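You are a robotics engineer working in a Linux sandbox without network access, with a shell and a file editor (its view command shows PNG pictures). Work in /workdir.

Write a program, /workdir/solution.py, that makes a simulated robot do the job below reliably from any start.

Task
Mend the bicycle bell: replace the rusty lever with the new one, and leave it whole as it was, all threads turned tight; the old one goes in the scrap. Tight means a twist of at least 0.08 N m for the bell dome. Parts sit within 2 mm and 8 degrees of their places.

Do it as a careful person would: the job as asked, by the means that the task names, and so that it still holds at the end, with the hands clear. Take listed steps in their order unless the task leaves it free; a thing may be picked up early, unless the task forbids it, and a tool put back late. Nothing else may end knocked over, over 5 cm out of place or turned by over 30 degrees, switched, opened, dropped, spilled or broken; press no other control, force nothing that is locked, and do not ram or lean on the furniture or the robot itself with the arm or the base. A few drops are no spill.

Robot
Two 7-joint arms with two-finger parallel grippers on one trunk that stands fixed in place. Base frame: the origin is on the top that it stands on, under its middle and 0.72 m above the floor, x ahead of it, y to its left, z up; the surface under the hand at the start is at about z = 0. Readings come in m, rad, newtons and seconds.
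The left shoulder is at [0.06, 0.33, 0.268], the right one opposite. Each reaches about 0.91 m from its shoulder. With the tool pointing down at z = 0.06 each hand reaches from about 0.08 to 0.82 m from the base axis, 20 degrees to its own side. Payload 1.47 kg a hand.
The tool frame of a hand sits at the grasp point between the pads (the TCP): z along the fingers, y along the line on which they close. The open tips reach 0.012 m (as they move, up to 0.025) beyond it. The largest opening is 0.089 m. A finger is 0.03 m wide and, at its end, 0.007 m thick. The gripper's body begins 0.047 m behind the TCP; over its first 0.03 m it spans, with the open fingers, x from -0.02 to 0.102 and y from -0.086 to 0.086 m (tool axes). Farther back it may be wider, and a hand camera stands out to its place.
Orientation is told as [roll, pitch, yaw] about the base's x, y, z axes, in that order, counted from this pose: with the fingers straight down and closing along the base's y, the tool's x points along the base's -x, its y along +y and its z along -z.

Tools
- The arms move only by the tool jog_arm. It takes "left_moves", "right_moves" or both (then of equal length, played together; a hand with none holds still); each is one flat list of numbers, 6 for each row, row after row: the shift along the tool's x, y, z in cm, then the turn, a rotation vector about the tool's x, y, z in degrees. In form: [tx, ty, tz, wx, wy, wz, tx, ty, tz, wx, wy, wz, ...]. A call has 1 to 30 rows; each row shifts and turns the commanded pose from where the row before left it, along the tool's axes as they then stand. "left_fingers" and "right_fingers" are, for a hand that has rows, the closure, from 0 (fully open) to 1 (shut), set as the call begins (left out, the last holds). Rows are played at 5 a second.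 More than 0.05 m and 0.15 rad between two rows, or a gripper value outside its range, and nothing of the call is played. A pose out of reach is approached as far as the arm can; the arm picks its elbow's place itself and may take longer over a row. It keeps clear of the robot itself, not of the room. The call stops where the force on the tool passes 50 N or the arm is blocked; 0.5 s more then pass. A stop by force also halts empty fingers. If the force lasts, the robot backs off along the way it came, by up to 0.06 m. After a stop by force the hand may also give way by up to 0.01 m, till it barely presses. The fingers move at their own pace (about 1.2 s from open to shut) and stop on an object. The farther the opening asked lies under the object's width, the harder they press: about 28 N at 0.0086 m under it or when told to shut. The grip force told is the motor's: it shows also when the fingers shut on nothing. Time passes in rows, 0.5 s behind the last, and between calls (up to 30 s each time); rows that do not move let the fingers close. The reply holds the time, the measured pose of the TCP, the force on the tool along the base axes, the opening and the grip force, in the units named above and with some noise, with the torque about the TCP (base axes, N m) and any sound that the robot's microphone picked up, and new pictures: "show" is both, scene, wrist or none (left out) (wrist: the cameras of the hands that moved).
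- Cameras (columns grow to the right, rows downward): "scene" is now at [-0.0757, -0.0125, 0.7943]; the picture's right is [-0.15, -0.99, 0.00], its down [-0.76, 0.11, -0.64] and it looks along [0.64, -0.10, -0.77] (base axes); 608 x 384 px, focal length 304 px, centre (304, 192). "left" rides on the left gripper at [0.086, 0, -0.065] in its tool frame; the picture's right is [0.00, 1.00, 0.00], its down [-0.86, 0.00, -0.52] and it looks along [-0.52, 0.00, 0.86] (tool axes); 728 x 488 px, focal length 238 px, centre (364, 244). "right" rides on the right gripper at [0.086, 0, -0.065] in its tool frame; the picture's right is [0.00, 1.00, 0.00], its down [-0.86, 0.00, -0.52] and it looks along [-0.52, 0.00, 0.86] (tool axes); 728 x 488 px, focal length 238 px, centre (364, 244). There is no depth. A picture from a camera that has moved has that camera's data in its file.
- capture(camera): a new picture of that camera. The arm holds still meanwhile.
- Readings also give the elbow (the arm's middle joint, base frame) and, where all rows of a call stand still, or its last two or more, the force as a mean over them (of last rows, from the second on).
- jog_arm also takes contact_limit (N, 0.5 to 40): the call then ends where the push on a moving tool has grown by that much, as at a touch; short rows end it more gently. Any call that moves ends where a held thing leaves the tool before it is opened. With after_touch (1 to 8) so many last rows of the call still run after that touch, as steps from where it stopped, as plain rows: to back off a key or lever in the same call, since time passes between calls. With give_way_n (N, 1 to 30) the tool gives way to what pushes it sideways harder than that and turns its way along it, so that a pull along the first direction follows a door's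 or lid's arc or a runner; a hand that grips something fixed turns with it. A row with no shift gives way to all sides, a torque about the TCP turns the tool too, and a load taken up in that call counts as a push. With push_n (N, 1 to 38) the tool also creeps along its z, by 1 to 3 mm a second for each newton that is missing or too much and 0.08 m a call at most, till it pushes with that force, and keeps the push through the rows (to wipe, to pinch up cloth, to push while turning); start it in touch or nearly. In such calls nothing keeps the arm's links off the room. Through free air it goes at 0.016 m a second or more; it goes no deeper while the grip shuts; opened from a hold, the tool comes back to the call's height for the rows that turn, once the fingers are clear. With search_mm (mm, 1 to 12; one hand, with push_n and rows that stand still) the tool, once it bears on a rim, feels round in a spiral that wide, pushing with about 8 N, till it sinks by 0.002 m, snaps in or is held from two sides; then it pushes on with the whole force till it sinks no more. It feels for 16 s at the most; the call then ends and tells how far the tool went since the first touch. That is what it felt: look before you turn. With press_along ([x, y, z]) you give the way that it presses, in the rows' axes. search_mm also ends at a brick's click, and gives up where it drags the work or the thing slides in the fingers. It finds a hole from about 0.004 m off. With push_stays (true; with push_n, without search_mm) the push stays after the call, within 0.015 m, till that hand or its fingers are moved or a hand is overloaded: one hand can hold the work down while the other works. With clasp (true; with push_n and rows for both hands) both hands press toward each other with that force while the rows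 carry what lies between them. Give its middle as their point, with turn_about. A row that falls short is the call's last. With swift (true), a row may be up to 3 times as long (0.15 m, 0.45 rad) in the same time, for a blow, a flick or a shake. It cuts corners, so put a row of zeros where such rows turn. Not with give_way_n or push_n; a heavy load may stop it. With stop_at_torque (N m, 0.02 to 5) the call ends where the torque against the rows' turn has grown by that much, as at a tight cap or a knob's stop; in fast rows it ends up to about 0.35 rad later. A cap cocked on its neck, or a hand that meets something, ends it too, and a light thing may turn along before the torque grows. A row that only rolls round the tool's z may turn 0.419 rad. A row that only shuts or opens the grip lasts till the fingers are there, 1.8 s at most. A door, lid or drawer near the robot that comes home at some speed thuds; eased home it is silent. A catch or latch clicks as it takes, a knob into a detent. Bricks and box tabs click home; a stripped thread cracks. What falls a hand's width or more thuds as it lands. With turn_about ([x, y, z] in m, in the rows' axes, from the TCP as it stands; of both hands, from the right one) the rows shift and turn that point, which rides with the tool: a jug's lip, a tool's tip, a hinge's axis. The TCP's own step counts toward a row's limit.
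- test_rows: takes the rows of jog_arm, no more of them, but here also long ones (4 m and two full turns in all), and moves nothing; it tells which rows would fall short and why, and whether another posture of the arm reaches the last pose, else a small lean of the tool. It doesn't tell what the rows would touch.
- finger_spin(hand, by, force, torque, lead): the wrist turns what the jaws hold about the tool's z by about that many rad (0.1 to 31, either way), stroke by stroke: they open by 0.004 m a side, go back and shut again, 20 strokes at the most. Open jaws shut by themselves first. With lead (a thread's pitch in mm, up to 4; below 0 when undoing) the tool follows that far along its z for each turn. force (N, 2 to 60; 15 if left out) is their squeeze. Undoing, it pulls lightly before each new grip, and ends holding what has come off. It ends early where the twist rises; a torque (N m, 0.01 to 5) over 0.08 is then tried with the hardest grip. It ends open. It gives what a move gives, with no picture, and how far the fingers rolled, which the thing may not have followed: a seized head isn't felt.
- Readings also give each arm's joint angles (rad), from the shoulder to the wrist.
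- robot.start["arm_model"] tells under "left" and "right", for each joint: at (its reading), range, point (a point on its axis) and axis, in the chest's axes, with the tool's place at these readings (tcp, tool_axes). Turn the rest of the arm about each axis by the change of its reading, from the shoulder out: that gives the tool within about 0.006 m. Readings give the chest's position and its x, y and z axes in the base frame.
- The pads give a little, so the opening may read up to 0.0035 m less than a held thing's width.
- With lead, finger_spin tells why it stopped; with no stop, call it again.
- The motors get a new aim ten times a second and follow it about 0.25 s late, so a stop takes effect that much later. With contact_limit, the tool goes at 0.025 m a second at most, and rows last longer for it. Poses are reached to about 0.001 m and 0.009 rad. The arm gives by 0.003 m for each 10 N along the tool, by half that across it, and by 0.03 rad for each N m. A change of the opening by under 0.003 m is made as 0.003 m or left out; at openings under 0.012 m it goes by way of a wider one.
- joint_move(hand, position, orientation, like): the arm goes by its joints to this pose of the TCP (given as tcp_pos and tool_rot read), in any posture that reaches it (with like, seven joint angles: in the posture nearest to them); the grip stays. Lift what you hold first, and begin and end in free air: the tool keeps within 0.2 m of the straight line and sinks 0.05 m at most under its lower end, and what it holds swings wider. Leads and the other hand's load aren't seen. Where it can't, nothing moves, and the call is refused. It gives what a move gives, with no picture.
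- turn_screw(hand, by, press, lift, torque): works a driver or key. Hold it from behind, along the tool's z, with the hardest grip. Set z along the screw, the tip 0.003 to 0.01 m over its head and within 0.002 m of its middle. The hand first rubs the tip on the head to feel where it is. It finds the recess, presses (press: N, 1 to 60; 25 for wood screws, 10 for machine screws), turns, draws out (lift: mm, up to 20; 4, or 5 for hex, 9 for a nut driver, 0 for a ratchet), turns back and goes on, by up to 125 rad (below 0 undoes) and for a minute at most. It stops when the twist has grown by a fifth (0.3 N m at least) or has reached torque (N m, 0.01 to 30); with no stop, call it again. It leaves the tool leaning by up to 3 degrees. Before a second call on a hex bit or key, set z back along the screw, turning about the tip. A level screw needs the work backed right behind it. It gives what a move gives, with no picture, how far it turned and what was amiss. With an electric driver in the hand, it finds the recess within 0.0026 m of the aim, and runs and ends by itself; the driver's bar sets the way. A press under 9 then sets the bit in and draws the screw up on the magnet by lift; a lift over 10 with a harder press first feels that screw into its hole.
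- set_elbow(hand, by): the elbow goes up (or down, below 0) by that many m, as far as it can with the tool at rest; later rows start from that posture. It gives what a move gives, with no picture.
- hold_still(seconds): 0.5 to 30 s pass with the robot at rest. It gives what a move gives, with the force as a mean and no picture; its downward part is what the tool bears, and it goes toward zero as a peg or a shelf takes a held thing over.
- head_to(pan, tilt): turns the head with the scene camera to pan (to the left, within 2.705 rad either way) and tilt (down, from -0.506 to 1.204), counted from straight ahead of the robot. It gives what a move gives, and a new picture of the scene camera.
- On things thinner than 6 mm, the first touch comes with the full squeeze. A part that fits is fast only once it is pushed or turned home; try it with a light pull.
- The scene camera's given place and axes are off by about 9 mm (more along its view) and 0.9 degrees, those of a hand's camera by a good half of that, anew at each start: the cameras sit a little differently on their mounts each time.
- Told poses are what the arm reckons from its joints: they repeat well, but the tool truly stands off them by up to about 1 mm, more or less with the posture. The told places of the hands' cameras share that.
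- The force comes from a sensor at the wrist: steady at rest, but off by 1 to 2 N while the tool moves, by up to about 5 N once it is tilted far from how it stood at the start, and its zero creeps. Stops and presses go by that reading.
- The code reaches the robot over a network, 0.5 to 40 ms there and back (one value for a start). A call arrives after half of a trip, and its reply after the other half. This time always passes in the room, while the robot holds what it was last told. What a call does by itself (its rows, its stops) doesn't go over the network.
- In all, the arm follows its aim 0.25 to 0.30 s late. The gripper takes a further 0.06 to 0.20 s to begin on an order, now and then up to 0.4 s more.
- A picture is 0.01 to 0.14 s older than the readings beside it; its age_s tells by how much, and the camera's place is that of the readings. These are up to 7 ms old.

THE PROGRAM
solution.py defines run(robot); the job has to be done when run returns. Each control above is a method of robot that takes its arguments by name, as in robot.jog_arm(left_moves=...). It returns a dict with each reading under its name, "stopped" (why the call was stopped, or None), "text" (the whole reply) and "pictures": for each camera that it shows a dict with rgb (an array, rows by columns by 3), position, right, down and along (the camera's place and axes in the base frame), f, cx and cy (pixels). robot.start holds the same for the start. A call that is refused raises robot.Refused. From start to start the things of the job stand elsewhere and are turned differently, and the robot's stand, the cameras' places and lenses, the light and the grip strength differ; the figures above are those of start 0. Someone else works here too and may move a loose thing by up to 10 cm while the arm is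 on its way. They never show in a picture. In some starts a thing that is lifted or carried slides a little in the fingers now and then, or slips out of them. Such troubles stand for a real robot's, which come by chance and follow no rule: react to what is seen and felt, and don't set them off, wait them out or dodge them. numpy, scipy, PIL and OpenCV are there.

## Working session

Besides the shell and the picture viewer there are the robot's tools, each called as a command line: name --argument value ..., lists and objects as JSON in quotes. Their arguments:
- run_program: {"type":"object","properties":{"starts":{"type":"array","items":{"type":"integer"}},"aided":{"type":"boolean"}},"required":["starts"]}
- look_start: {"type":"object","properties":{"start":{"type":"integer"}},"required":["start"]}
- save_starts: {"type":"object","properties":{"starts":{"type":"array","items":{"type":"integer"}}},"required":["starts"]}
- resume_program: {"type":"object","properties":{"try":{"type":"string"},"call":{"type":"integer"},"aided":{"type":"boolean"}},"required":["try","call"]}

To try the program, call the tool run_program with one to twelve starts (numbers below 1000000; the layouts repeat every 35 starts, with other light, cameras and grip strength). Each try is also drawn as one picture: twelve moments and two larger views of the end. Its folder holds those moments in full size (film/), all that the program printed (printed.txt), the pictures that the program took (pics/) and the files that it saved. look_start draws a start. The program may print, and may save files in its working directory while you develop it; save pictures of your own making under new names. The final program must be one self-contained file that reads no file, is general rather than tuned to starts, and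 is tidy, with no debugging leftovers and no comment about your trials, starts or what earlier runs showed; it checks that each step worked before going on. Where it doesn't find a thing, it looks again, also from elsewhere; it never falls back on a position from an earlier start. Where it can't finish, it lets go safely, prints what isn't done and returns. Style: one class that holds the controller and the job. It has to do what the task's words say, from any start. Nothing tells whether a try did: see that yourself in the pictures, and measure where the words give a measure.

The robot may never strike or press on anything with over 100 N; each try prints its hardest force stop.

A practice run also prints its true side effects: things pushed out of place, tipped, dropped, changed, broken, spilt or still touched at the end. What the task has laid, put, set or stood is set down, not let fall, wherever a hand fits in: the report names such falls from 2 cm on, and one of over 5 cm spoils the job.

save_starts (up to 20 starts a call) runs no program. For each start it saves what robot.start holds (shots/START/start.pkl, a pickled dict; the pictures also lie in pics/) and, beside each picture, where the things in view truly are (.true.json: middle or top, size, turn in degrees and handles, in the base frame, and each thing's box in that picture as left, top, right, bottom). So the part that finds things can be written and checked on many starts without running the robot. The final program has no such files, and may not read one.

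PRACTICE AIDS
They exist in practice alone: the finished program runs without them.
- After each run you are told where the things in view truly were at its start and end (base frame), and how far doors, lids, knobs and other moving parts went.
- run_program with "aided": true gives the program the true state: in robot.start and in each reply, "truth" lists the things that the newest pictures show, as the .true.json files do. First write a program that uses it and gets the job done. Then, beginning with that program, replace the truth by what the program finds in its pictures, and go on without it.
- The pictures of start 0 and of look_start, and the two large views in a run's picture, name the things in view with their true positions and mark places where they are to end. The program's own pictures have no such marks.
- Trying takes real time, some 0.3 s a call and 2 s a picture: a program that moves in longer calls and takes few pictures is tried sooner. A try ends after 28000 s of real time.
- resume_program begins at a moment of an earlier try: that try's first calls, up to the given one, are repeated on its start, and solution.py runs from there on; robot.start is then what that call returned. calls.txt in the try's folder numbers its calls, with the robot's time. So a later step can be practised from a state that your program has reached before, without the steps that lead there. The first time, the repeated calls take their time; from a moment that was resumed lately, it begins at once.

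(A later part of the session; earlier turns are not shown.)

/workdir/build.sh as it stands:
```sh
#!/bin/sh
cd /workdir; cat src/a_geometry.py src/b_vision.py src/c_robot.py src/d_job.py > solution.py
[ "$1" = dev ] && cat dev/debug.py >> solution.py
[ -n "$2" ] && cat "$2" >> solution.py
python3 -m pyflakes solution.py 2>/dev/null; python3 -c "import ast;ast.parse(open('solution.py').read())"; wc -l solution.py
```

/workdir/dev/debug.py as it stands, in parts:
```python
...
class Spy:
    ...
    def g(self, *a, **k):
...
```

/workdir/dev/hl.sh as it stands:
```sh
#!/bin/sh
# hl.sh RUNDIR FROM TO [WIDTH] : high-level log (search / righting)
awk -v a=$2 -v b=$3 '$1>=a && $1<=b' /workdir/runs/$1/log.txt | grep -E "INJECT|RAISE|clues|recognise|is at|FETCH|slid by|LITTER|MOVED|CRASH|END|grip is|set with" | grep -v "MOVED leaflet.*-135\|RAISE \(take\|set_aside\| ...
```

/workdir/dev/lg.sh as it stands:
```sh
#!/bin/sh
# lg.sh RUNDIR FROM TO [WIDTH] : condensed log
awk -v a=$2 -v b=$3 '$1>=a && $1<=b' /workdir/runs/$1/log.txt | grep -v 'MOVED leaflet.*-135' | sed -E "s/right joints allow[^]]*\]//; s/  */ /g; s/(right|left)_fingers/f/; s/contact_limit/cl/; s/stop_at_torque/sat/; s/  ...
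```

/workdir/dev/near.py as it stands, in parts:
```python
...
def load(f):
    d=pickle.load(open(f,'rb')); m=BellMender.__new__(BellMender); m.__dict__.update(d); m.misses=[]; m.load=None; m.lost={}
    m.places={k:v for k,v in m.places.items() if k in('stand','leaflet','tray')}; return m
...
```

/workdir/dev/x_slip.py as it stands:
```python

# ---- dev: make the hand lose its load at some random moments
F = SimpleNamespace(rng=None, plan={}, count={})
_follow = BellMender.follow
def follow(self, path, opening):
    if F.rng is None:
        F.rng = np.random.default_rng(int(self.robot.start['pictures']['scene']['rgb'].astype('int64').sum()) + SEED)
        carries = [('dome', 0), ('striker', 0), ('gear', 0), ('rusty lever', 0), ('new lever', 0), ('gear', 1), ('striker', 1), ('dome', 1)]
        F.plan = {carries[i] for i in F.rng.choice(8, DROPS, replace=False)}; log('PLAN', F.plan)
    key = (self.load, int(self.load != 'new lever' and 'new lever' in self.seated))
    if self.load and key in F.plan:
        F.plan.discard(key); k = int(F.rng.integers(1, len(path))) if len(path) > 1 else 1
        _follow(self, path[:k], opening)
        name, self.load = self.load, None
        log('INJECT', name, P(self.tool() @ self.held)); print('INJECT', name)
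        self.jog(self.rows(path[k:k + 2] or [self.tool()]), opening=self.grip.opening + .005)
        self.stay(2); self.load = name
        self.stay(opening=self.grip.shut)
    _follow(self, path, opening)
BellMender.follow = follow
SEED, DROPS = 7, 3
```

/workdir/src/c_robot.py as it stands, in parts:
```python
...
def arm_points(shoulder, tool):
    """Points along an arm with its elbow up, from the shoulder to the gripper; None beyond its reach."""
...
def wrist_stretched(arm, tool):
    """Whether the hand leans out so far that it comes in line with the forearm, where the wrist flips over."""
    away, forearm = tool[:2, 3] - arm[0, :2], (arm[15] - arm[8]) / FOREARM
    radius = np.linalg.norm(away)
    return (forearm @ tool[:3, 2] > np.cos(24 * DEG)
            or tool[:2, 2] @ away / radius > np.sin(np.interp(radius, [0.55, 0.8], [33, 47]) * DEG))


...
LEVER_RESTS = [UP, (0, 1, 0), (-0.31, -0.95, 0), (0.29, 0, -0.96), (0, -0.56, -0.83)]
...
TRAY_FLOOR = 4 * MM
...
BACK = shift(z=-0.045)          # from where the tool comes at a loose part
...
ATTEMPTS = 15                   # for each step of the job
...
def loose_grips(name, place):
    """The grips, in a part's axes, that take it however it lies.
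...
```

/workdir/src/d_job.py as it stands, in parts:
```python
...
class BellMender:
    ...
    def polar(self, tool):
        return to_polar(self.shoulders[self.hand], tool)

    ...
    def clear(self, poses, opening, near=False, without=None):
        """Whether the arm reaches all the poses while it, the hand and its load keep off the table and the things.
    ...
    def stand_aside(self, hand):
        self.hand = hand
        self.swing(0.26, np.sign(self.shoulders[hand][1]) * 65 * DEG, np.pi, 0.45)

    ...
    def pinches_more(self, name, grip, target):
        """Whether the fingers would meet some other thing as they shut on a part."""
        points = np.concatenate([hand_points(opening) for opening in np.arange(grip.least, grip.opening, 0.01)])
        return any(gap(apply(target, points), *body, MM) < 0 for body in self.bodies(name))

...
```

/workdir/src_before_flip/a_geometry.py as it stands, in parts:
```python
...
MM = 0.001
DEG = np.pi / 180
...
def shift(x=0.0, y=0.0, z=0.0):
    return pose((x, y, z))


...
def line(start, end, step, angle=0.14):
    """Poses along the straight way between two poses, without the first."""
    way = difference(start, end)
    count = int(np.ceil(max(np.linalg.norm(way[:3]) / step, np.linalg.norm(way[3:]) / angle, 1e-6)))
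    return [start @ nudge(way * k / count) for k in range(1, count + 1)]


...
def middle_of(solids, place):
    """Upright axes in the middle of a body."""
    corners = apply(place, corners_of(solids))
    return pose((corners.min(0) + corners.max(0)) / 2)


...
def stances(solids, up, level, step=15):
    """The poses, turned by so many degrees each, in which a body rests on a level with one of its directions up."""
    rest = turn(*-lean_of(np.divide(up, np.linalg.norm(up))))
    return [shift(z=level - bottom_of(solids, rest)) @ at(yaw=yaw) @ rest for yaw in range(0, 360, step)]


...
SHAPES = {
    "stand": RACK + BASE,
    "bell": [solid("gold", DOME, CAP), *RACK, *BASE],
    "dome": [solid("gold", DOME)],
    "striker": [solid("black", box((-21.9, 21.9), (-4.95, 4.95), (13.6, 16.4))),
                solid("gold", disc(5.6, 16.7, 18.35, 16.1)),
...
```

resume_program --try "066_start1045" --call 293 --aided true

```text
start 1045: the program ran to its end; ended at 737 s after 180 calls; force stops 0; side effects: none; picture: runs/073_start1045/film.png
truly, at the start (base frame, m): new lever middle [0.367, -0.168, 0.007], turned 162.0 degrees; bell dome middle [0.28, -0.3, 0.084], turned -90.0 degrees; rusty lever middle [0.252, -0.294, 0.073], turned -90.0 degrees; bikebell scrap top [0.29, -0.56, 0.004], turned -90.0 degrees; scrap middle [0.29, -0.56, 0.012], turned -90.0 degrees; leaflet middle [0.558, -0.267, 0.133], turned -76.0 degrees
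truly, at the end (base frame, m): new lever middle [0.252, -0.294, 0.073], turned -90.0 degrees; double gear middle [0.281, -0.138, 0.006], turned -51.0 degrees; bell dome middle [0.359, -0.295, 0.013], turned -85.0 degrees; rusty lever middle [0.288, -0.559, 0.011], turned -151.0 degrees; bikebell scrap top [0.29, -0.56, 0.004], turned -90.0 degrees; scrap middle [0.29, -0.56, 0.012], turned -90.0 degrees; leaflet middle [0.558, -0.267, 0.133], turned -76.0 degrees
Mishap: the new lever slipped out of the fingers.
Mishap: the new lever slipped out of the fingers.
Mishap: the new lever slipped out of the fingers.
066_start1045 install new lever True TRUE [0.252, -0.294, 0.073] y-90.0 t0
```

resume_program --try "061_start260" --call 156 --aided true

```text
start 260: the program ran to its end; ended at 431 s after 124 calls; force stops 0; side effects: none; picture: runs/074_start260/film.png
truly, at the start (base frame, m): new lever middle [0.247, -0.213, 0.007], turned -7.0 degrees; bell dome middle [0.28, -0.3, 0.084], turned -90.0 degrees; rusty lever middle [0.252, -0.294, 0.073], turned -90.0 degrees; bikebell scrap top [0.29, -0.56, 0.004], turned -90.0 degrees; leaflet middle [0.583, -0.386, 0.133], turned -103.0 degrees; scrap middle [0.29, -0.56, 0.012], turned -90.0 degrees
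truly, at the end (base frame, m): new lever middle [0.252, -0.294, 0.073], turned -90.0 degrees; double gear middle [0.38, -0.2, 0.006], turned -67.0 degrees; bell dome middle [0.38, -0.3, 0.013], turned -90.0 degrees; rusty lever middle [0.289, -0.559, 0.011], turned -151.0 degrees; bikebell scrap top [0.29, -0.56, 0.004], turned -90.0 degrees; scrap middle [0.29, -0.56, 0.012], turned -90.0 degrees; leaflet middle [0.583, -0.386, 0.133], turned -103.0 degrees
Mishap: the fingers did not get hold of the new lever.
Mishap: the fingers did not get hold of the new lever.
Mishap: the fingers did not get hold of the new lever.
061_start260 install new lever True TRUE [0.252, -0.294, 0.073] y-90.0 t0
```

resume_program --try "066_start1043" --call 250 --aided true

```text
start 1043: the program ran to its end; ended at 728 s after 200 calls; force stops 0; side effects: none; picture: runs/075_start1043/film.png
truly, at the start (base frame, m): new lever middle [0.528, 0.041, 0.007], turned -2.0 degrees; bell dome middle [0.55, -0.07, 0.084], turned 0.0 degrees; rusty lever middle [0.544, -0.098, 0.073], turned 0.0 degrees; bikebell scrap top [0.81, -0.06, 0.004], turned 0.0 degrees; leaflet middle [0.644, 0.225, 0.133], turned 2.0 degrees; leaflet middle [0.45, 0.551, 0.133], turned 180.0 degrees
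truly, at the end (base frame, m): new lever middle [0.544, -0.098, 0.073], turned 0.0 degrees; double gear middle [0.439, 0.0, 0.006], turned 15.0 degrees; striker middle [0.459, -0.159, 0.009], turned -5.0 degrees; bell dome middle [0.559, -0.18, 0.013], turned -52.0 degrees; rusty lever middle [0.809, -0.059, 0.011], turned -11.0 degrees; bikebell scrap top [0.81, -0.06, 0.004], turned 0.0 degrees; scrap middle [0.81, -0.06, 0.012], turned 0.0 degrees; leaflet middle [0.644, 0.225, 0.133], turned 2.0 degrees
Mishap: the new lever slipped out of the fingers.
Mishap: the fingers did not get hold of the new lever.
066_start1043 install new lever True TRUE [0.544, -0.098, 0.073] y0.0 t0
```

```bash
cd /workdir; for r in 072_start1046 073_start1045 074_start260 075_start1043; do echo "== $r"; grep -E -A4 "CLOSE_ON|DRAG" runs/$r/log.txt | grep -E "CLOSE_ON|DRAG|MOVED (new|rusty)|1 \{'right_fingers': (1.0|0.9[0-9]?|0.8[5-9])\}" | sed -E "s/  */ /g; s/\.[0-9]\b//g; s/, /,/g; s/right_fingers/f/; s/ jog_a//" | cut -c1-120; sh dev/hl.sh $r 0 999 130 | grep "RAISE\|is at"; done
```

```text
== 072_start1046
 236 348 DRAG rusty lever
 237 373 . r 1 {'f': 1} (772 -67 83 y67 t21) F [ 0. -0 0] Tz -0.01 w0 el 45 
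 262 417 DRAG rusty lever
 263 444 . r 1 {'f': 1} (797 -75 83 y-29 t27) F [0 0 0] Tz -0.03 w0 el 55 
236 is at (766 -76 8 y-81 t89) tilt 90 mid (769 -66 15 y0 t0) False TRUE [0.772,-0.065,0.015] y-82 t90
262 is at (789 -67 16 y-91 t37) tilt 142 mid (792 -59 11 y0 t0) False TRUE [0.791,-0.058,0.008] y-26 t143
285 is at (802 -64 11 y-86 t16) tilt 163 mid (809 -53 12 y0 t0) False TRUE [0.809,-0.053,0.008] y-15 t163
== 073_start1045
 328 473 CLOSE_ON new lever
 331 477 . r 1 {'f': 1} (322 -216 28 y-144 t0) F [ 0 0 -0] Tz 0 w9 el 4 
 357 528 CLOSE_ON new lever
 360 532 . r 1 {'f': 1} (322 -219 28 y-142 t0) F [0 0 1] Tz 0.02 w9 el 4 
 386 586 CLOSE_ON new lever
 414 642 CLOSE_ON new lever
 417 646 . r 1 {'f': 1} (346 -214 30 y-40 t41) F [ 1 0 -0] Tz -0.13 w6 el 36 
 457 711 CLOSE_ON new lever
 460 716 . r 1 {'f': 1} (223 -50 29 y148 t6) F [0 0 0] Tz 0.01 w6 el 3 
323 is at (313 -222 -1 y170 t0) tilt 0 mid (303 -228 6 y0 t0) False TRUE [0.304,-0.227,0.007] y-79 t0
352 is at (313 -226 -1 y172 t0) tilt 0 mid (304 -232 6 y0 t0) False TRUE [0.304,-0.231,0.007] y-77 t0
381 is at (317 -229 4 y160 t90) tilt 90 mid (310 -220 11 y0 t0) False TRUE [0.312,-0.219,0.011] y-19 t90
410 is at (371 -236 6 y-41 t16) tilt 163 mid (367 -225 8 y0 t0) False TRUE [0.368,-0.223,0.004] y30 t163
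451 is at (246 -63 -1 y148 t0) tilt 0 mid (235 -64 6 y0 t0) False TRUE [0.236,-0.064,0.007] y-101 t0
== 074_start260
 160 233 CLOSE_ON new lever
 163 237 . r 1 {'f': 1} (245 -201 30 y-116 t0) F [-1 -0 4. ] Tz 0 w0 el 0 
 191 292 CLOSE_ON new lever
 194 296 . r 1 {'f': 1} (246 -200 30 y62 t0) F [-0 -0 3. ] Tz -0.01 w0 el 6 
 219 339 CLOSE_ON new lever
 222 343 . r 1 {'f': 1} (248 -198 30 y-116 t0) F [-1 -0 4] Tz -0.01 w0 el 10 
 246 384 CLOSE_ON new lever
 249 388 . r 1 {'f': 1} (245 -195 28 y-70 t0) F [-0 -0 0] Tz 0 w9 el 27 
 262 404 CLOSE_ON new lever
 265 408 . r 1 {'f': 1} (285 -154 30 y-112 t6) F [-0 -0 0] Tz 0.01 w7 el 4 
163 RAISE close_on the fingers did not get hold of the new lever
184 is at (246 -201 -0 y-117 t0) tilt 0 mid (248 -212 6 y0 t0) False TRUE [0.248,-0.213,0.007] y-7 t0
194 RAISE close_on the fingers did not get hold of the new lever
214 is at (246 -202 -0 y-116 t0) tilt 0 mid (248 -212 6 y0 t0) False TRUE [0.248,-0.213,0.007] y-7 t0
222 RAISE close_on the fingers did not get hold of the new lever
242 is at (248 -202 -0 y-115 t0) tilt 0 mid (250 -213 6 y0 t0) False TRUE [0.25,-0.214,0.007] y-5 t0
== 075_start1043
 285 434 CLOSE_ON new lever
 288 439 . r 1 {'f': 1} (577 -17 35 y-107 t0) F [-0 -0 0] Tz 0 w9 el 16 
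 331 512 CLOSE_ON new lever
 334 515 MOVED new lever [0.573,-0.018,0.011] -6 90 -> [0.592,-0.024,0.012] -16 92
 334 517 . r 1 {'f': 1} (572 -11 34 y-91 t14) F [ 0 -0 1] Tz 0 w0 el 6 stopped in row 1 (right hand): the held thing lef
 360 572 CLOSE_ON new lever
 363 575 MOVED new lever [0.594,-0.025,0.011] -19 90 -> [0.597,-0.021,0.011] -91 90
 363 577 . r 1 {'f': 1} (593 -24 30 y-91 t14) F [0 0 2] Tz 0.01 w6 el 21 
 398 640 CLOSE_ON new lever
 401 645 . r 1 {'f': 1} (415 -125 30 y87 t42) F [-0 -0 -0] Tz -0.02 w6 el 33 
 434 701 CLOSE_ON new lever
 437 706 . r 1 {'f': 1} (399 -59 30 y104 t0) F [-0 -0 -0] Tz -0.01 w6 el 7 
280 is at (574 -24 6 y-63 t0) tilt 0 mid (581 -29 13 y0 t0) False TRUE [0.584,-0.029,0.013] y47 t0
325 is at (581 -26 6 y172 t90) tilt 90 mid (573 -18 13 y0 t0) False TRUE [0.573,-0.018,0.011] y-6 t90
334 RAISE close_on the fingers did not get hold of the new lever
355 is at (600 -34 6 y160 t90) tilt 90 mid (593 -25 13 y0 t0) False TRUE [0.594,-0.025,0.011] y-19 t90
392 is at (416 -88 8 y86 t16) tilt 163 mid (409 -98 10 y0 t0) False TRUE [0.408,-0.099,0.004] y158 t163
428 is at (406 -87 1 y104 t0) tilt 0 mid (401 -80 8 y0 t0) False TRUE [0.397,-0.081,0.007] y-145 t0
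```

```bash
cd /workdir; sh dev/lg.sh 074_start260 160 163 150 | grep -v "fit\|look\|RAISE"; sh dev/lg.sh 074_start260 246 258 150 | grep -v "fit\|look\|RAISE"; echo; sh dev/lg.sh 073_start1045 328 334 170 | grep -v "fit\|look\|RAISE [a-z]* the new"; sh dev/lg.sh 073_start1045 357 363 170 | grep -v "fit\|look\|RAISE [a-z]* the new"; echo; sh dev/lg.sh 075_start1043 285 296 170 | grep -v "fit\|look\|RAISE [a-z]* the new"
```

```text
 160 233.2 -> confirm True
 160 233.2 CLOSE_ON new lever
 161 234.2 . r 1 {f: 0.77} (245.1 -202.7 58.6 y-116.4 t0.2) F [-0.5 0.2 -0.1] Tz 0.0 w20.9 
 162 236.0 . r 6 {cl: 4} (245.5 -202.2 29.6 y-116.4 t0.1) F [-0.5 -0.3 -0.5] Tz 0.0 w20.9 
 163 237.6 . r 1 {f: 1.0} (245.9 -201.8 30.5 y-116.4 t0.1) F [-1.1 -0.5 4.] Tz 0.0 w0.0 
 163 237.6 RECOVER new lever
 246 384.5 -> confirm True
 246 384.5 CLOSE_ON new lever
 247 385.5 . r 1 {f: 0.77} (245.6 -196.0 59.7 y-70.7 t0.2) F [-0.8 0. -0.1] Tz -0.01 w20.9 
 248 387.5 . r 7 {cl: 4} (245.7 -195.9 28.5 y-70.2 t0.3) F [-0.5 -0.2 0.4] Tz 0.0 w20.9 
 249 388.6 . r 1 {f: 1.0} (245.6 -195.9 28.5 y-70.2 t0.3) F [-0.6 -0.1 0.4] Tz 0.0 w9.7 
 250 391.0 . r 9 {cl: 10} (245.6 -195.8 73.7 y-70.2 t0.3) F [-0.8 -0.3 -0.3] Tz -0.01 w9.7 TRUE [0.25, -0.214, 0.052] y-6.0 t0
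 250 391.0 -> pick True
 250 391.0 LAY_DOWN
 250 391.0 REACH_SPOT
 252 393.0 . r 6 (293.9 -121.6 63.9 y-68.0 t0.2) F [-1. -0.1 -0.1] Tz -0.01 w9.7 TRUE [0.299, -0.14, 0.043] y-3.0 t0
 253 393.0 HAS_SLID
 253 393.0 -> has_slid False
 254 395.7 . r 7 {cl: 4} (294.0 -121.6 33.4 y-67.5 t0.3) F [-0.7 0.1 -0.2] Tz 0.0 w9.7 TRUE [0.299, -0.14, 0.012] y-3.0 t0
 255 397.6 . r 11 {cl: 2} (293.4 -122.1 28.2 y-67.5 t0.2) F [-0.5 0. 0.3] Tz -0.01 w9.7 STOP 7  TRUE [0.299, -0.14, 0.007] y-3.0 t0
 255 397.6 LET_GO
 256 398.8 . r 1 {f: 0.77} (294.4 -121.5 28.3 y-67.5 t0.2) F [-0.4 -0.2 0.] Tz 0.0 w20.5 
 257 399.9 . r 3 (294.1 -121.8 38.0 y-67.5 t0.2) F [-0.8 -0.2 -0.3] Tz -0.01 w20.5 
 258 401.1 . r 3 (293.5 -122.6 88.8 y-67.5 t0.3) F [-0.9 -0.2 -0.3] Tz -0.01 w20.5 
 258 401.1 CONFIRM new lever

 328 473.1 -> confirm True
 328 473.1 CLOSE_ON new lever
 329 474.1 . r 1 {f: 0.77} (322.3 -215.9 58.5 y-145.0 t0.6) F [0.8 0.4 -0.1] Tz 0.0 w20.7 
 330 476.1 . r 7 {cl: 4} (322.0 -216.3 27.9 y-144.9 t0.2) F [0.4 0.3 0.] Tz 0.0 w20.7 
 331 477.5 . r 1 {f: 1.0} (322.2 -216.2 28.2 y-144.9 t0.2) F [0.6 0.6 -0.1] Tz 0.0 w9.7 
 332 478.6 . r 9 {cl: 10} (322.3 -216.0 46.6 y-144.9 t0.0) F [0.6 0.4 0.1] Tz -0.01 w0.0 STOP 4 : the held thing left the tool; the commanded pose is now the measured one
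 332 478.6 RECOVER new lever
 333 479.6 . r 1 {f: 0.88} (322.2 -216.0 46.6 y-144.9 t0.0) F [0.6 0.3 0.] Tz 0.0 w10.8 
 334 482.6 . r 12 {cl: 10} (321.8 -216.0 106.3 y-144.9 t0.0) F [0.5 0.2 -0.3] Tz 0.0 w10.8 
 334 482.6 USE right
 357 528.5 -> confirm True
 357 528.5 CLOSE_ON new lever
 358 529.5 . r 1 {f: 0.77} (322.6 -218.6 59.0 y-142.4 t0.3) F [0.5 0.3 0.1] Tz 0.0 w20.7 
 359 531.5 . r 7 {cl: 4} (322.2 -219.1 27.8 y-142.9 t0.3) F [0.8 0.4 0.1] Tz 0.01 w20.7 
 360 532.9 . r 1 {f: 1.0} (322.3 -219.0 28.1 y-142.9 t0.3) F [0.9 0.7 1.1] Tz 0.02 w9.7 
 361 534.0 . r 9 {cl: 10} (322.0 -219.6 44.6 y-142.9 t0.3) F [0.6 0.4 0.] Tz 0.0 w0.0 STOP 4 : the held thing left the tool; the commanded pose is now the measured one TR
 361 534.0 RECOVER new lever
 362 534.0 MOVED new lever [0.31, -0.219, 0.011] -15.0 90 -> [0.311, -0.22, 0.012] -22.0 88
 362 535.2 . r 1 {f: 0.88} (322.2 -219.7 44.7 y-142.9 t0.3) F [0.4 0.5 0.1] Tz 0.0 w10.8 
 363 535.2 MOVED new lever [0.311, -0.22, 0.012] -22.0 88 -> [0.312, -0.219, 0.011] -19.0 90
 363 538.2 . r 12 {cl: 10} (321.6 -219.7 105.1 y-142.9 t0.3) F [0.6 0.4 0.1] Tz 0.0 w10.8 
 363 538.2 USE right

 285 434.7 -> confirm True
 285 434.7 CLOSE_ON new lever
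 286 435.7 . r 1 {f: 0.77} (577.7 -17.7 66.2 y-107.7 t0.4) F [0. 0. -0.3] Tz 0.0 w20.4 
 287 437.6 . r 7 {cl: 4} (577.6 -17.8 35.9 y-107.8 t0.0) F [-0.4 -0.1 -0.1] Tz 0.01 w20.4 
 288 439.0 . r 1 {f: 1.0} (577.7 -17.7 35.9 y-107.8 t0.0) F [-0.3 -0.1 0.1] Tz 0.0 w9.6 
 289 441.5 . r 9 {cl: 10} (577.1 -17.1 80.5 y-107.8 t0.0) F [-0.1 -0.2 -0.1] Tz -0.01 w0.0 STOP 9 : the held thing left the tool; the commanded pose is now the measured o
 289 441.5 RECOVER new lever
 290 441.5 MOVED new lever [0.573, -0.021, 0.013] -22.0 87 -> [0.573, -0.018, 0.011] -6.0 90
 290 442.6 . r 1 {f: 0.88} (577.0 -17.1 80.4 y-107.8 t0.0) F [-0.1 -0.2 0.] Tz -0.01 w10.8 
 291 445.8 . r 13 {cl: 10} (577.0 -16.9 140.6 y-107.8 t0.0) F [0. -0.1 -0.4] Tz -0.01 w10.8 
 291 445.8 USE right
 292 448.1 . r 8 (577.0 -17.5 359.7 y-107.7 t0.1) F [-0.1 -0.2 -0.2] Tz 0.0 w10.8 
 293 452.2 . r joint 0 (519.0 -87.0 360.7 y72.8 t0.1) F [-0.2 -0.4 0.3] Tz 0.0 w10.8 
 293 452.2 SEARCH new lever
 294 454.1 . r 1 {f: 0.0} (519.4 -87.0 359.8 y72.8 t0.1) F [0. -0.4 -0.3] Tz 0.0 w88.8 
 296 456.7 . r 10 {f: 0.0} (575.2 -23.4 192.1 y76.1 t0.3) F [0. -0.1 0.4] Tz -0.01 w88.8 
```

```bash
cd /workdir; cat > dev/why.py <<'E'
exec(open('/workdir/dev/near.py').read().split("OLD=")[0])
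from collections import Counter
import glob
f=sorted(glob.glob('runs/072_start1046/m0*.pkl'))[-1]; m=load(f); name='rusty lever'; tray=m.places['tray']
def why(m,g):
    t=m.places[name]@g.tool; on=line(t@BACK,shift(z=2.5*MM)@t,.01)
    if any(arm_points(m.shoulders[m.hand],p) is None for p in [t@BACK,*on]): return 'reach'
    if not 15*DEG<m.polar(t@BACK)[3]<345*DEG: return 'twist'
    if any(wrist_stretched(arm_points(m.shoulders[m.hand],p),p) for p in [t@BACK,*on]): return 'wrist'
    if not m.clear([t@BACK],g.opening): 
        e=m.table_edges; m.table_edges=np.zeros((1,3)); o=m.clear([t@BACK],g.opening); m.table_edges=e; return 'edge' if o else 'back'
    if not m.clear(on,g.opening,True,name): return 'onward'
    if m.pinches_more(name,g,t): return 'pinch'
    return 'OK'
rng=np.random.default_rng(1)
for up in LEVER_RESTS:
  for k in range(4):
    ps=stances(SHAPES[name],up,m.level+TRAY_FLOOR); p=ps[rng.integers(len(ps))]
    p=shift(*(tray-middle_of(SHAPES[name],p))[:2,3])@p; m.places[name]=p
    print(up,dict(Counter(why(m,g) for g in loose_grips(name,p))))
E
OMP_NUM_THREADS=1 python3 dev/why.py
```

```text
(0, 0, 1) {'reach': 414, 'OK': 16, 'onward': 9, 'twist': 4, 'back': 13, 'wrist': 6, 'pinch': 4}
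(0, 0, 1) {'reach': 406, 'OK': 16, 'onward': 11, 'wrist': 26, 'back': 2, 'pinch': 3, 'twist': 2}
(0, 0, 1) {'reach': 459, 'OK': 9, 'onward': 3, 'pinch': 2, 'twist': 2, 'wrist': 2, 'back': 1}
(0, 0, 1) {'reach': 446, 'OK': 8, 'onward': 7, 'back': 9, 'wrist': 2, 'twist': 2, 'pinch': 4}
(0, 1, 0) {'reach': 643, 'back': 6, 'wrist': 22, 'onward': 5, 'OK': 23, 'pinch': 9, 'twist': 14}
(0, 1, 0) {'reach': 637, 'OK': 36, 'pinch': 3, 'back': 9, 'onward': 9, 'wrist': 19, 'twist': 9}
(0, 1, 0) {'twist': 15, 'reach': 624, 'OK': 26, 'wrist': 26, 'onward': 14, 'pinch': 9, 'back': 8}
(0, 1, 0) {'OK': 26, 'reach': 639, 'wrist': 26, 'pinch': 8, 'back': 7, 'onward': 10, 'twist': 14}
(-0.31, -0.95, 0) {'reach': 422, 'OK': 12, 'wrist': 11, 'back': 4, 'onward': 7, 'twist': 8, 'pinch': 2}
(-0.31, -0.95, 0) {'reach': 427, 'wrist': 10, 'onward': 9, 'back': 3, 'twist': 7, 'pinch': 9, 'OK': 3}
(-0.31, -0.95, 0) {'reach': 424, 'onward': 8, 'pinch': 14, 'wrist': 10, 'twist': 6, 'OK': 1, 'back': 3}
(-0.31, -0.95, 0) {'reach': 415, 'wrist': 10, 'pinch': 10, 'twist': 7, 'onward': 7, 'back': 4, 'OK': 3}
(0.29, 0, -0.96) {'reach': 298}
(0.29, 0, -0.96) {'reach': 294, 'OK': 2, 'back': 1, 'onward': 1}
(0.29, 0, -0.96) {'reach': 298}
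(0.29, 0, -0.96) {'reach': 302, 'wrist': 2, 'back': 1, 'onward': 1, 'OK': 2}
(0, -0.56, -0.83) {'reach': 363, 'back': 4, 'onward': 2, 'OK': 8, 'pinch': 1}
(0, -0.56, -0.83) {'reach': 317, 'back': 1, 'pinch': 1, 'OK': 19, 'wrist': 7, 'twist': 3}
(0, -0.56, -0.83) {'reach': 356, 'wrist': 4, 'OK': 18, 'back': 1, 'onward': 1}
(0, -0.56, -0.83) {'reach': 325, 'twist': 10, 'wrist': 12, 'OK': 15, 'back': 1, 'pinch': 3}
```

```bash
cd /workdir; ./build.sh dev
```

```text
1871 solution.py
```

run_program --starts '[1120,1121,1122,1123,1126,1127,1129,1139,1146,1147,1148,1150]' --aided true

```text
start 1120: the program ran to its end; ended at 494 s after 317 calls; force stops 0; side effects: none; picture: runs/076_start1120/film.png
truly, at the start (base frame, m): new lever middle [0.392, -0.171, 0.007], turned 112.0 degrees; bell dome middle [0.55, -0.07, 0.084], turned 0.0 degrees; rusty lever middle [0.544, -0.098, 0.073], turned 0.0 degrees; bikebell scrap top [0.81, -0.06, 0.004], turned 0.0 degrees; leaflet middle [0.628, 0.165, 0.133], turned 5.0 degrees
truly, at the end (base frame, m): new lever middle [0.544, -0.098, 0.073], turned -1.0 degrees; bell dome middle [0.55, -0.07, 0.084], turned 7.0 degrees; rusty lever middle [0.812, -0.059, 0.011], turned -11.0 degrees; bikebell scrap top [0.81, -0.06, 0.004], turned 0.0 degrees; leaflet middle [0.628, 0.165, 0.133], turned 5.0 degrees; scrap middle [0.81, -0.06, 0.012], turned 0.0 degrees
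Mishap: the new lever is not where it was.
The bell is mended and the rusty lever is in the scrap.

start 1121: the program ran to its end; ended at 456 s after 297 calls; force stops 0; side effects: none; picture: runs/076_start1121/film.png
truly, at the start (base frame, m): new lever middle [0.214, -0.208, 0.007], turned -155.0 degrees; bell dome middle [0.28, -0.3, 0.084], turned -90.0 degrees; rusty lever middle [0.252, -0.294, 0.073], turned -90.0 degrees; bikebell scrap top [0.29, -0.56, 0.004], turned -90.0 degrees; leaflet middle [0.56, -0.322, 0.133], turned -75.0 degrees; scrap middle [0.29, -0.56, 0.012], turned -90.0 degrees
truly, at the end (base frame, m): new lever middle [0.252, -0.294, 0.073], turned -90.0 degrees; bell dome middle [0.28, -0.3, 0.084], turned -87.0 degrees; rusty lever middle [0.288, -0.559, 0.011], turned -151.0 degrees; bikebell scrap top [0.29, -0.56, 0.004], turned -90.0 degrees; leaflet middle [0.56, -0.322, 0.133], turned -75.0 degrees; scrap middle [0.29, -0.56, 0.012], turned -90.0 degrees
The bell is mended and the rusty lever is in the scrap.

start 1122: the program ran to its end; ended at 447 s after 285 calls; force stops 0; side effects: none; picture: runs/076_start1122/film.png
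truly, at the start (base frame, m): new lever middle [0.538, 0.091, 0.007], turned -49.0 degrees; bell dome middle [0.509, 0.269, 0.084], turned 45.0 degrees; rusty lever middle [0.525, 0.245, 0.073], turned 45.0 degrees; bikebell scrap top [0.686, 0.46, 0.004], turned 45.0 degrees; leaflet middle [0.365, 0.476, 0.133], turned 58.0 degrees; scrap middle [0.686, 0.46, 0.012], turned 45.0 degrees
truly, at the end (base frame, m): new lever middle [0.525, 0.245, 0.073], turned 45.0 degrees; bell dome middle [0.509, 0.269, 0.084], turned 50.0 degrees; rusty lever middle [0.687, 0.46, 0.011], turned -21.0 degrees; bikebell scrap top [0.686, 0.46, 0.004], turned 45.0 degrees; leaflet middle [0.365, 0.476, 0.133], turned 58.0 degrees; scrap middle [0.686, 0.46, 0.012], turned 45.0 degrees
The bell is mended and the rusty lever is in the scrap.

start 1123: the program ran to its end; ended at 556 s after 360 calls; force stops 0; side effects: none; picture: runs/076_start1123/film.png
truly, at the start (base frame, m): new lever middle [0.344, -0.133, 0.007], turned -54.0 degrees; bell dome middle [0.28, -0.3, 0.084], turned -90.0 degrees; rusty lever middle [0.252, -0.294, 0.073], turned -90.0 degrees; bikebell scrap top [0.29, -0.56, 0.004], turned -90.0 degrees; scrap middle [0.29, -0.56, 0.012], turned -90.0 degrees; leaflet middle [0.573, -0.303, 0.133], turned -82.0 degrees
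truly, at the end (base frame, m): new lever middle [0.252, -0.294, 0.073], turned -90.0 degrees; bell dome middle [0.28, -0.3, 0.084], turned -128.0 degrees; rusty lever middle [0.288, -0.559, 0.011], turned -152.0 degrees; bikebell scrap top [0.29, -0.56, 0.004], turned -90.0 degrees; leaflet middle [0.573, -0.303, 0.133], turned -82.0 degrees; scrap middle [0.29, -0.56, 0.012], turned -90.0 degrees
Mishap: the gear slipped out of the fingers.
Mishap: the dome slipped out of the fingers.
The bell is mended and the rusty lever is in the scrap.

start 1126: the program ran to its end; ended at 450 s after 288 calls; force stops 0; side effects: none; picture: runs/076_start1126/film.png
truly, at the start (base frame, m): new lever middle [0.632, 0.147, 0.007], turned -18.0 degrees; bell dome middle [0.509, 0.269, 0.084], turned 45.0 degrees; rusty lever middle [0.525, 0.245, 0.073], turned 45.0 degrees; bikebell scrap top [0.686, 0.46, 0.004], turned 45.0 degrees; leaflet middle [0.368, 0.444, 0.133], turned 55.0 degrees
truly, at the end (base frame, m): new lever middle [0.525, 0.244, 0.073], turned 43.0 degrees; bell dome middle [0.509, 0.269, 0.084], turned 48.0 degrees; rusty lever middle [0.685, 0.46, 0.011], turned 70.0 degrees; bikebell scrap top [0.686, 0.46, 0.004], turned 45.0 degrees; leaflet middle [0.368, 0.444, 0.133], turned 55.0 degrees; scrap middle [0.686, 0.46, 0.012], turned 45.0 degrees
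The bell is mended and the rusty lever is in the scrap.

start 1127: the program ran to its end; ended at 530 s after 344 calls; force stops 0; side effects: none; picture: runs/076_start1127/film.png
truly, at the start (base frame, m): new lever middle [0.587, -0.165, 0.007], turned 2.0 degrees; bell dome middle [0.55, -0.07, 0.084], turned 0.0 degrees; rusty lever middle [0.544, -0.098, 0.073], turned 0.0 degrees; bikebell scrap top [0.81, -0.06, 0.004], turned 0.0 degrees; leaflet middle [0.644, 0.253, 0.133], turned 8.0 degrees
truly, at the end (base frame, m): new lever middle [0.544, -0.098, 0.073], turned 0.0 degrees; bell dome middle [0.55, -0.07, 0.084], turned 6.0 degrees; rusty lever middle [0.814, -0.059, 0.011], turned -11.0 degrees; bikebell scrap top [0.81, -0.06, 0.004], turned 0.0 degrees; scrap middle [0.81, -0.06, 0.012], turned 0.0 degrees; leaflet middle [0.644, 0.253, 0.133], turned 8.0 degrees
Mishap: the new lever is not where it was.
The bell is mended and the rusty lever is in the scrap.

start 1129: the program ran to its end; ended at 479 s after 305 calls; force stops 0; side effects: none; picture: runs/076_start1129/film.png
truly, at the start (base frame, m): new lever middle [0.156, -0.311, 0.007], turned -177.0 degrees; bell dome middle [0.28, -0.3, 0.084], turned -90.0 degrees; rusty lever middle [0.252, -0.294, 0.073], turned -90.0 degrees; bikebell scrap top [0.29, -0.56, 0.004], turned -90.0 degrees; scrap middle [0.29, -0.56, 0.012], turned -90.0 degrees; leaflet middle [0.475, -0.264, 0.133], turned -95.0 degrees
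truly, at the end (base frame, m): new lever middle [0.252, -0.294, 0.073], turned -90.0 degrees; bell dome middle [0.28, -0.3, 0.084], turned -88.0 degrees; rusty lever middle [0.289, -0.559, 0.011], turned -151.0 degrees; bikebell scrap top [0.29, -0.56, 0.004], turned -90.0 degrees; leaflet middle [0.475, -0.264, 0.133], turned -95.0 degrees; scrap middle [0.29, -0.56, 0.012], turned -90.0 degrees
The bell is mended and the rusty lever is in the scrap.

start 1139: the program ran to its end; ended at 456 s after 288 calls; force stops 0; side effects: none; picture: runs/076_start1139/film.png
truly, at the start (base frame, m): new lever middle [0.457, -0.208, 0.007], turned -174.0 degrees; bell dome middle [0.55, -0.07, 0.084], turned 0.0 degrees; rusty lever middle [0.544, -0.098, 0.073], turned 0.0 degrees; bikebell scrap top [0.567, -0.191, 0.004], turned 118.0 degrees; leaflet middle [0.69, 0.13, 0.133], turned -13.0 degrees; scrap middle [0.567, -0.191, 0.012], turned 118.0 degrees
truly, at the end (base frame, m): new lever middle [0.544, -0.098, 0.073], turned 0.0 degrees; bell dome middle [0.55, -0.07, 0.084], turned 5.0 degrees; rusty lever middle [0.567, -0.191, 0.011], turned -9.0 degrees; bikebell scrap top [0.567, -0.191, 0.004], turned 118.0 degrees; scrap middle [0.567, -0.191, 0.012], turned 118.0 degrees; leaflet middle [0.69, 0.13, 0.133], turned -13.0 degrees
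The bell is mended and the rusty lever is in the scrap.

start 1146: the program ran to its end; ended at 551 s after 367 calls; force stops 0; side effects: none; picture: runs/076_start1146/film.png
truly, at the start (base frame, m): new lever middle [0.588, 0.032, 0.007], turned 127.0 degrees; bell dome middle [0.45, -0.07, 0.084], turned 0.0 degrees; rusty lever middle [0.444, -0.098, 0.073], turned 0.0 degrees; bikebell scrap top [0.71, -0.06, 0.004], turned 0.0 degrees; leaflet middle [0.574, 0.243, 0.133], turned -9.0 degrees; scrap middle [0.71, -0.06, 0.012], turned 0.0 degrees
truly, at the end (base frame, m): new lever middle [0.444, -0.098, 0.073], turned 0.0 degrees; bell dome middle [0.45, -0.07, 0.084], turned 0.0 degrees; rusty lever middle [0.71, -0.059, 0.011], turned -8.0 degrees; bikebell scrap top [0.71, -0.06, 0.004], turned 0.0 degrees; scrap middle [0.71, -0.06, 0.012], turned 0.0 degrees; leaflet middle [0.35, 0.551, 0.133], turned 180.0 degrees; leaflet middle [0.574, 0.243, 0.133], turned -9.0 degrees
Mishap: the gear is not where it was.
Mishap: the striker has slid in the fingers.
The bell is mended and the rusty lever is in the scrap.

start 1147: the program ran to its end; ended at 524 s after 329 calls; force stops 0; side effects: none; picture: runs/076_start1147/film.png
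truly, at the start (base frame, m): new lever middle [0.551, -0.063, 0.007], turned 119.0 degrees; bell dome middle [0.438, 0.127, 0.084], turned 45.0 degrees; rusty lever middle [0.454, 0.104, 0.073], turned 45.0 degrees; bikebell scrap top [0.615, 0.318, 0.004], turned 45.0 degrees; leaflet middle [0.212, 0.237, 0.133], turned 43.0 degrees; scrap middle [0.615, 0.318, 0.012], turned 45.0 degrees
truly, at the end (base frame, m): new lever middle [0.454, 0.104, 0.073], turned 45.0 degrees; bell dome middle [0.438, 0.127, 0.084], turned 50.0 degrees; rusty lever middle [0.615, 0.319, 0.011], turned 76.0 degrees; bikebell scrap top [0.615, 0.318, 0.004], turned 45.0 degrees; leaflet middle [0.228, 0.227, 0.133], turned 45.0 degrees; scrap middle [0.615, 0.318, 0.012], turned 45.0 degrees
The bell is mended and the rusty lever is in the scrap.

start 1148: the program ran to its end; ended at 534 s after 355 calls; force stops 0; side effects: none; picture: runs/076_start1148/film.png
truly, at the start (base frame, m): new lever middle [0.528, 0.041, 0.007], turned -2.0 degrees; bell dome middle [0.55, -0.07, 0.084], turned 0.0 degrees; rusty lever middle [0.544, -0.098, 0.073], turned 0.0 degrees; bikebell scrap top [0.81, -0.06, 0.004], turned 0.0 degrees; leaflet middle [0.644, 0.225, 0.133], turned 2.0 degrees
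truly, at the end (base frame, m): new lever middle [0.544, -0.098, 0.073], turned 0.0 degrees; bell dome middle [0.55, -0.07, 0.084], turned 1.0 degrees; rusty lever middle [0.813, -0.059, 0.011], turned -11.0 degrees; bikebell scrap top [0.81, -0.06, 0.004], turned 0.0 degrees; scrap middle [0.81, -0.06, 0.012], turned 0.0 degrees; leaflet middle [0.644, 0.225, 0.133], turned 2.0 degrees
Mishap: the dome is not where it was.
The bell is mended and the rusty lever is in the scrap.

start 1150: the program ran to its end; ended at 443 s after 284 calls; force stops 0; side effects: none; picture: runs/076_start1150/film.png
truly, at the start (base frame, m): new lever middle [0.367, -0.168, 0.007], turned 162.0 degrees; bell dome middle [0.28, -0.3, 0.084], turned -90.0 degrees; rusty lever middle [0.252, -0.294, 0.073], turned -90.0 degrees; bikebell scrap top [0.29, -0.56, 0.004], turned -90.0 degrees; scrap middle [0.29, -0.56, 0.012], turned -90.0 degrees; leaflet middle [0.558, -0.268, 0.133], turned -76.0 degrees
truly, at the end (base frame, m): new lever middle [0.252, -0.294, 0.073], turned -90.0 degrees; bell dome middle [0.28, -0.3, 0.084], turned -85.0 degrees; rusty lever middle [0.289, -0.559, 0.011], turned -152.0 degrees; bikebell scrap top [0.29, -0.56, 0.004], turned -90.0 degrees; leaflet middle [0.558, -0.268, 0.133], turned -76.0 degrees; scrap middle [0.29, -0.56, 0.012], turned -90.0 degrees
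The bell is mended and the rusty lever is in the scrap.
```

```bash
cd /workdir; python3 dev/verdict.py 076 | cut -c1-60 | tr '\n' ';'; echo; grep -c "leant on" runs/076*/log.txt | grep -v ":0"; grep -n "MOVED leaflet" runs/076_start1147/log.txt | grep -v -- "-135" | cut -c1-140; grep "place " runs/076_start1147/log.txt | cut -c1-130; grep -E "^ ?[0-9 ]+\.[0-9]  [A-Z]" runs/076_start1147/log.txt | head -12
```

```text
076_start1120 L0 ok  317 y+1 the new lever is not where it w;076_start1121 L1 ok  297 y+0 ;076_start1122 L2 ok  285 y+1 ;076_start1123 L3 ok  360 y+2 the gear slipped out of the fin;076_start1126 L6 ok  288 y+1 ;076_start1127 L7 ok  344 y+2 the new lever is not where it w;076_start1129 L9 ok  305 y+0 ;076_start1139 L19 ok  288 y+1 ;076_start1146 L26 ok  367 y+5 the gear is not where it was; ;076_start1147 L27 ok  329 y+1 ;076_start1148 L28 ok  355 y+1 the dome is not where it was;076_start1150 L30 ok  284 y+2 ;
runs/076_start1147/log.txt:1
  41   65.6   place stand (438.4 127.2 -0.4 y44.9 t0.0) TRUE [0.438, 0.127, 0.084] y45.0 t0
  41   65.6   place dome (438.4 127.2 70.9 y-65.1 t0.0) TRUE [0.438, 0.127, 0.084] y45.0 t0
  41   65.6   place striker (438.4 127.2 65.6 y44.9 t0.0) 
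  41   65.6   place rusty lever (444.1 108.7 65.6 y-65.1 t0.0) TRUE [0.454, 0.104, 0.073] y45.0 t0
  41   65.6   place gear (451.5 135.7 65.6 y-151.1 t0.0) 
  41   65.6   place leaflet (211.9 238.4 0.1 y43.6 t0.0) TRUE [0.212, 0.237, 0.133] y43.0 t0
  41   65.6   place tray (617.2 320.3 -0.4 y44.8 t0.0) TRUE [0.615, 0.318, 0.012] y45.0 t0
  41   65.6   place new lever (543.4 -71.9 -0.4 y8.7 t0.0) TRUE [0.551, -0.063, 0.007] y119.0 t0
   0    0.0  SURVEY tray new lever
  41   65.6  SET_ASIDE dome
 103  164.2  SET_ASIDE striker
 121  187.3  SET_ASIDE gear
 137  207.1  SCRAP rusty lever
 156  233.2  INSTALL new lever
 217  336.1  INSTALL gear
 237  364.8  INSTALL striker
 255  390.8  SCREW_DOWN dome
 324  519.5  STRAIGHTEN new lever
 329  523.8  END real 675 s cpu 44
```

View /workdir/runs/076_start1147/film.png

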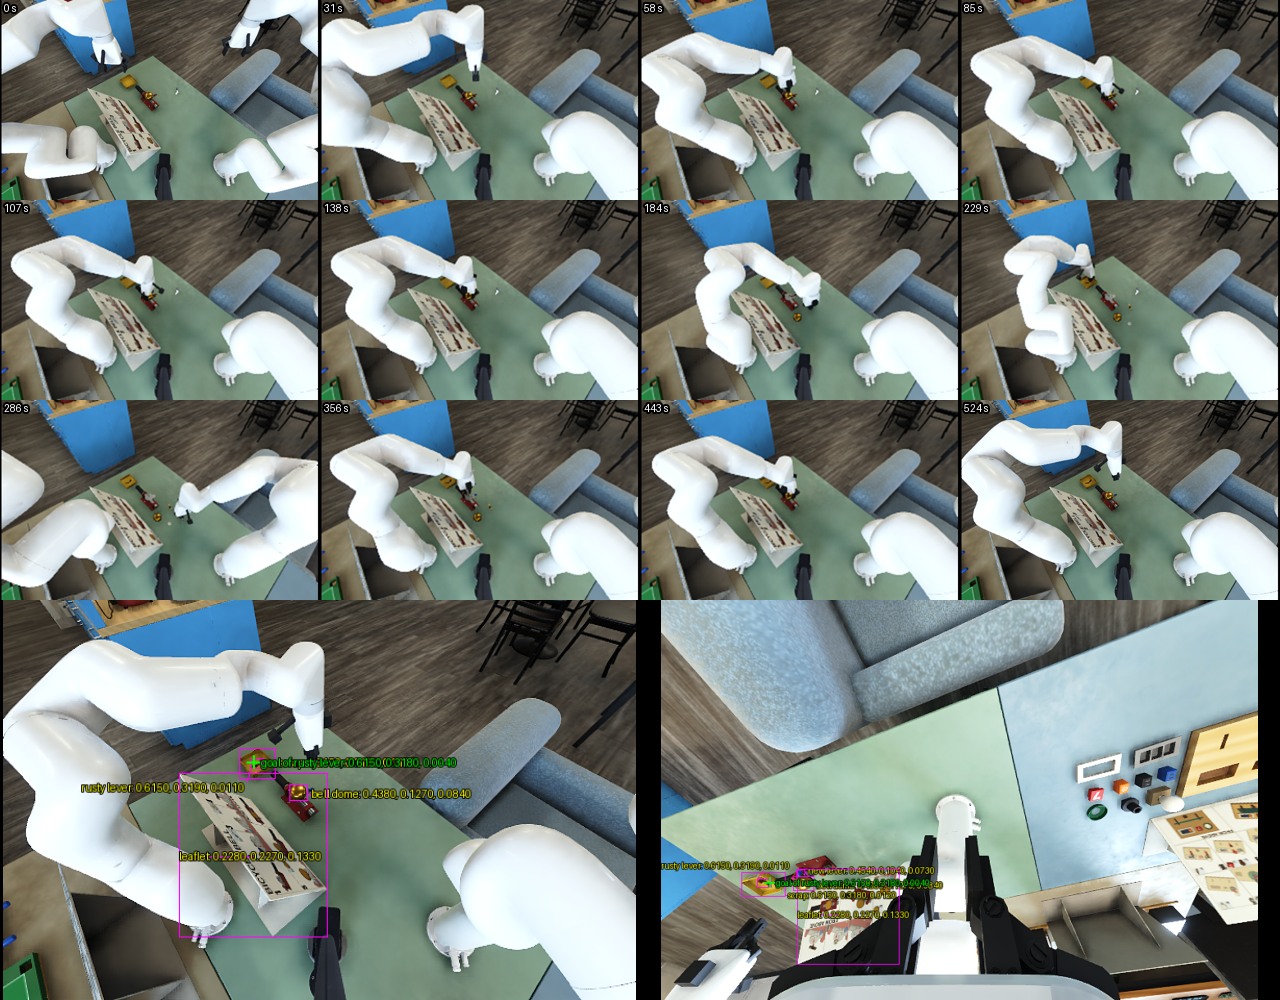

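```bash
cd /workdir; grep -n -B7 -A3 "leant on" runs/076_start1147/log.txt | sed -E "s/  */ /g" | cut -c1-260; grep -h "leaflet" runs/076_start1147/log.txt | grep -v "place\|fit" | sed -E "s/  */ /g" | cut -c1-120 | head; python3 - <<'E'
import pickle,glob
for f in sorted(glob.glob('/workdir/runs/076_start1147/m*.pkl')):
    v=None
for f in sorted(glob.glob('/workdir/runs/076_start1147/v*.pkl')):
    k=pickle.load(open(f,'rb')); t=k['truth'].get('leaflet'); 
    if t and t['centre']!=v: v=t['centre']; print(f[-8:],v,t['yaw'])
E
```

```text
281- 156 233.2 PICK new lever
282- 156 233.2 -> pick False
283- 156 233.2 DRAG new lever
284- 156 233.2 -> drag False
285- 156 233.2 USE right
286- 157 242.0 . l jog_a 9 (629.5 300.4 360.6 y-34.2 t0.2) F [-0.2 -0.2 0. ] Tz 0.0 w17.9 el 3 
287- 158 242.0 MOVED leaflet [0.212, 0.237, 0.133] 43.0 0 -> [-0.072, 0.496, 0.133] -135.0 0
288: 158 245.7 . l joint 0 (169.3 565.6 450.1 y-114.8 t0.2) F [-0.2 -0.1 0.2] Tz 0.0 w17.9 el 6 the left upper arm leant on something, up to 5 N 
289- 159 246.5 . r jog_a 1 (169.3 -565.1 450.0 y115.1 t0.3) F [-0.2 0.4 0. ] Tz -0.01 w88.8 el 4 
290- 160 246.5 MOVED leaflet [-0.072, 0.496, 0.133] -135.0 0 -> [0.228, 0.227, 0.133] 45.0 0
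291- 160 246.5 MOVED leaflet [0.228, 0.227, 0.133] 45.0 0 -> [-0.072, 0.496, 0.133] -135.0 0
 158 242.0 MOVED leaflet [0.212, 0.237, 0.133] 43.0 0 -> [-0.072, 0.496, 0.133] -135.0 0
 160 246.5 MOVED leaflet [-0.072, 0.496, 0.133] -135.0 0 -> [0.228, 0.227, 0.133] 45.0 0
 160 246.5 MOVED leaflet [0.228, 0.227, 0.133] 45.0 0 -> [-0.072, 0.496, 0.133] -135.0 0
 161 250.0 MOVED leaflet [-0.072, 0.496, 0.133] -135.0 0 -> [0.228, 0.227, 0.133] 45.0 0
 161 250.0 MOVED leaflet [0.228, 0.227, 0.133] 45.0 0 -> [-0.072, 0.496, 0.133] -135.0 0
 162 250.0 MOVED leaflet [-0.072, 0.496, 0.133] -135.0 0 -> [0.228, 0.227, 0.133] 45.0 0
 162 250.0 MOVED leaflet [0.228, 0.227, 0.133] 45.0 0 -> [-0.072, 0.496, 0.133] -135.0 0
 163 251.6 MOVED leaflet [-0.072, 0.496, 0.133] -135.0 0 -> [0.228, 0.227, 0.133] 45.0 0
 163 251.6 MOVED leaflet [0.228, 0.227, 0.133] 45.0 0 -> [-0.072, 0.496, 0.133] -135.0 0
 164 251.6 MOVED leaflet [-0.072, 0.496, 0.133] -135.0 0 -> [0.228, 0.227, 0.133] 45.0 0
v000.pkl [0.212, 0.237, 0.133] 43.0
v021.pkl [-0.072, 0.496, 0.133] -135.0
v028.pkl [0.228, 0.227, 0.133] 45.0
```

```bash
cd /workdir
cp -r src src_after_076; ./build.sh dev dev/x_slip.py
```

```text
1892 solution.py
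```

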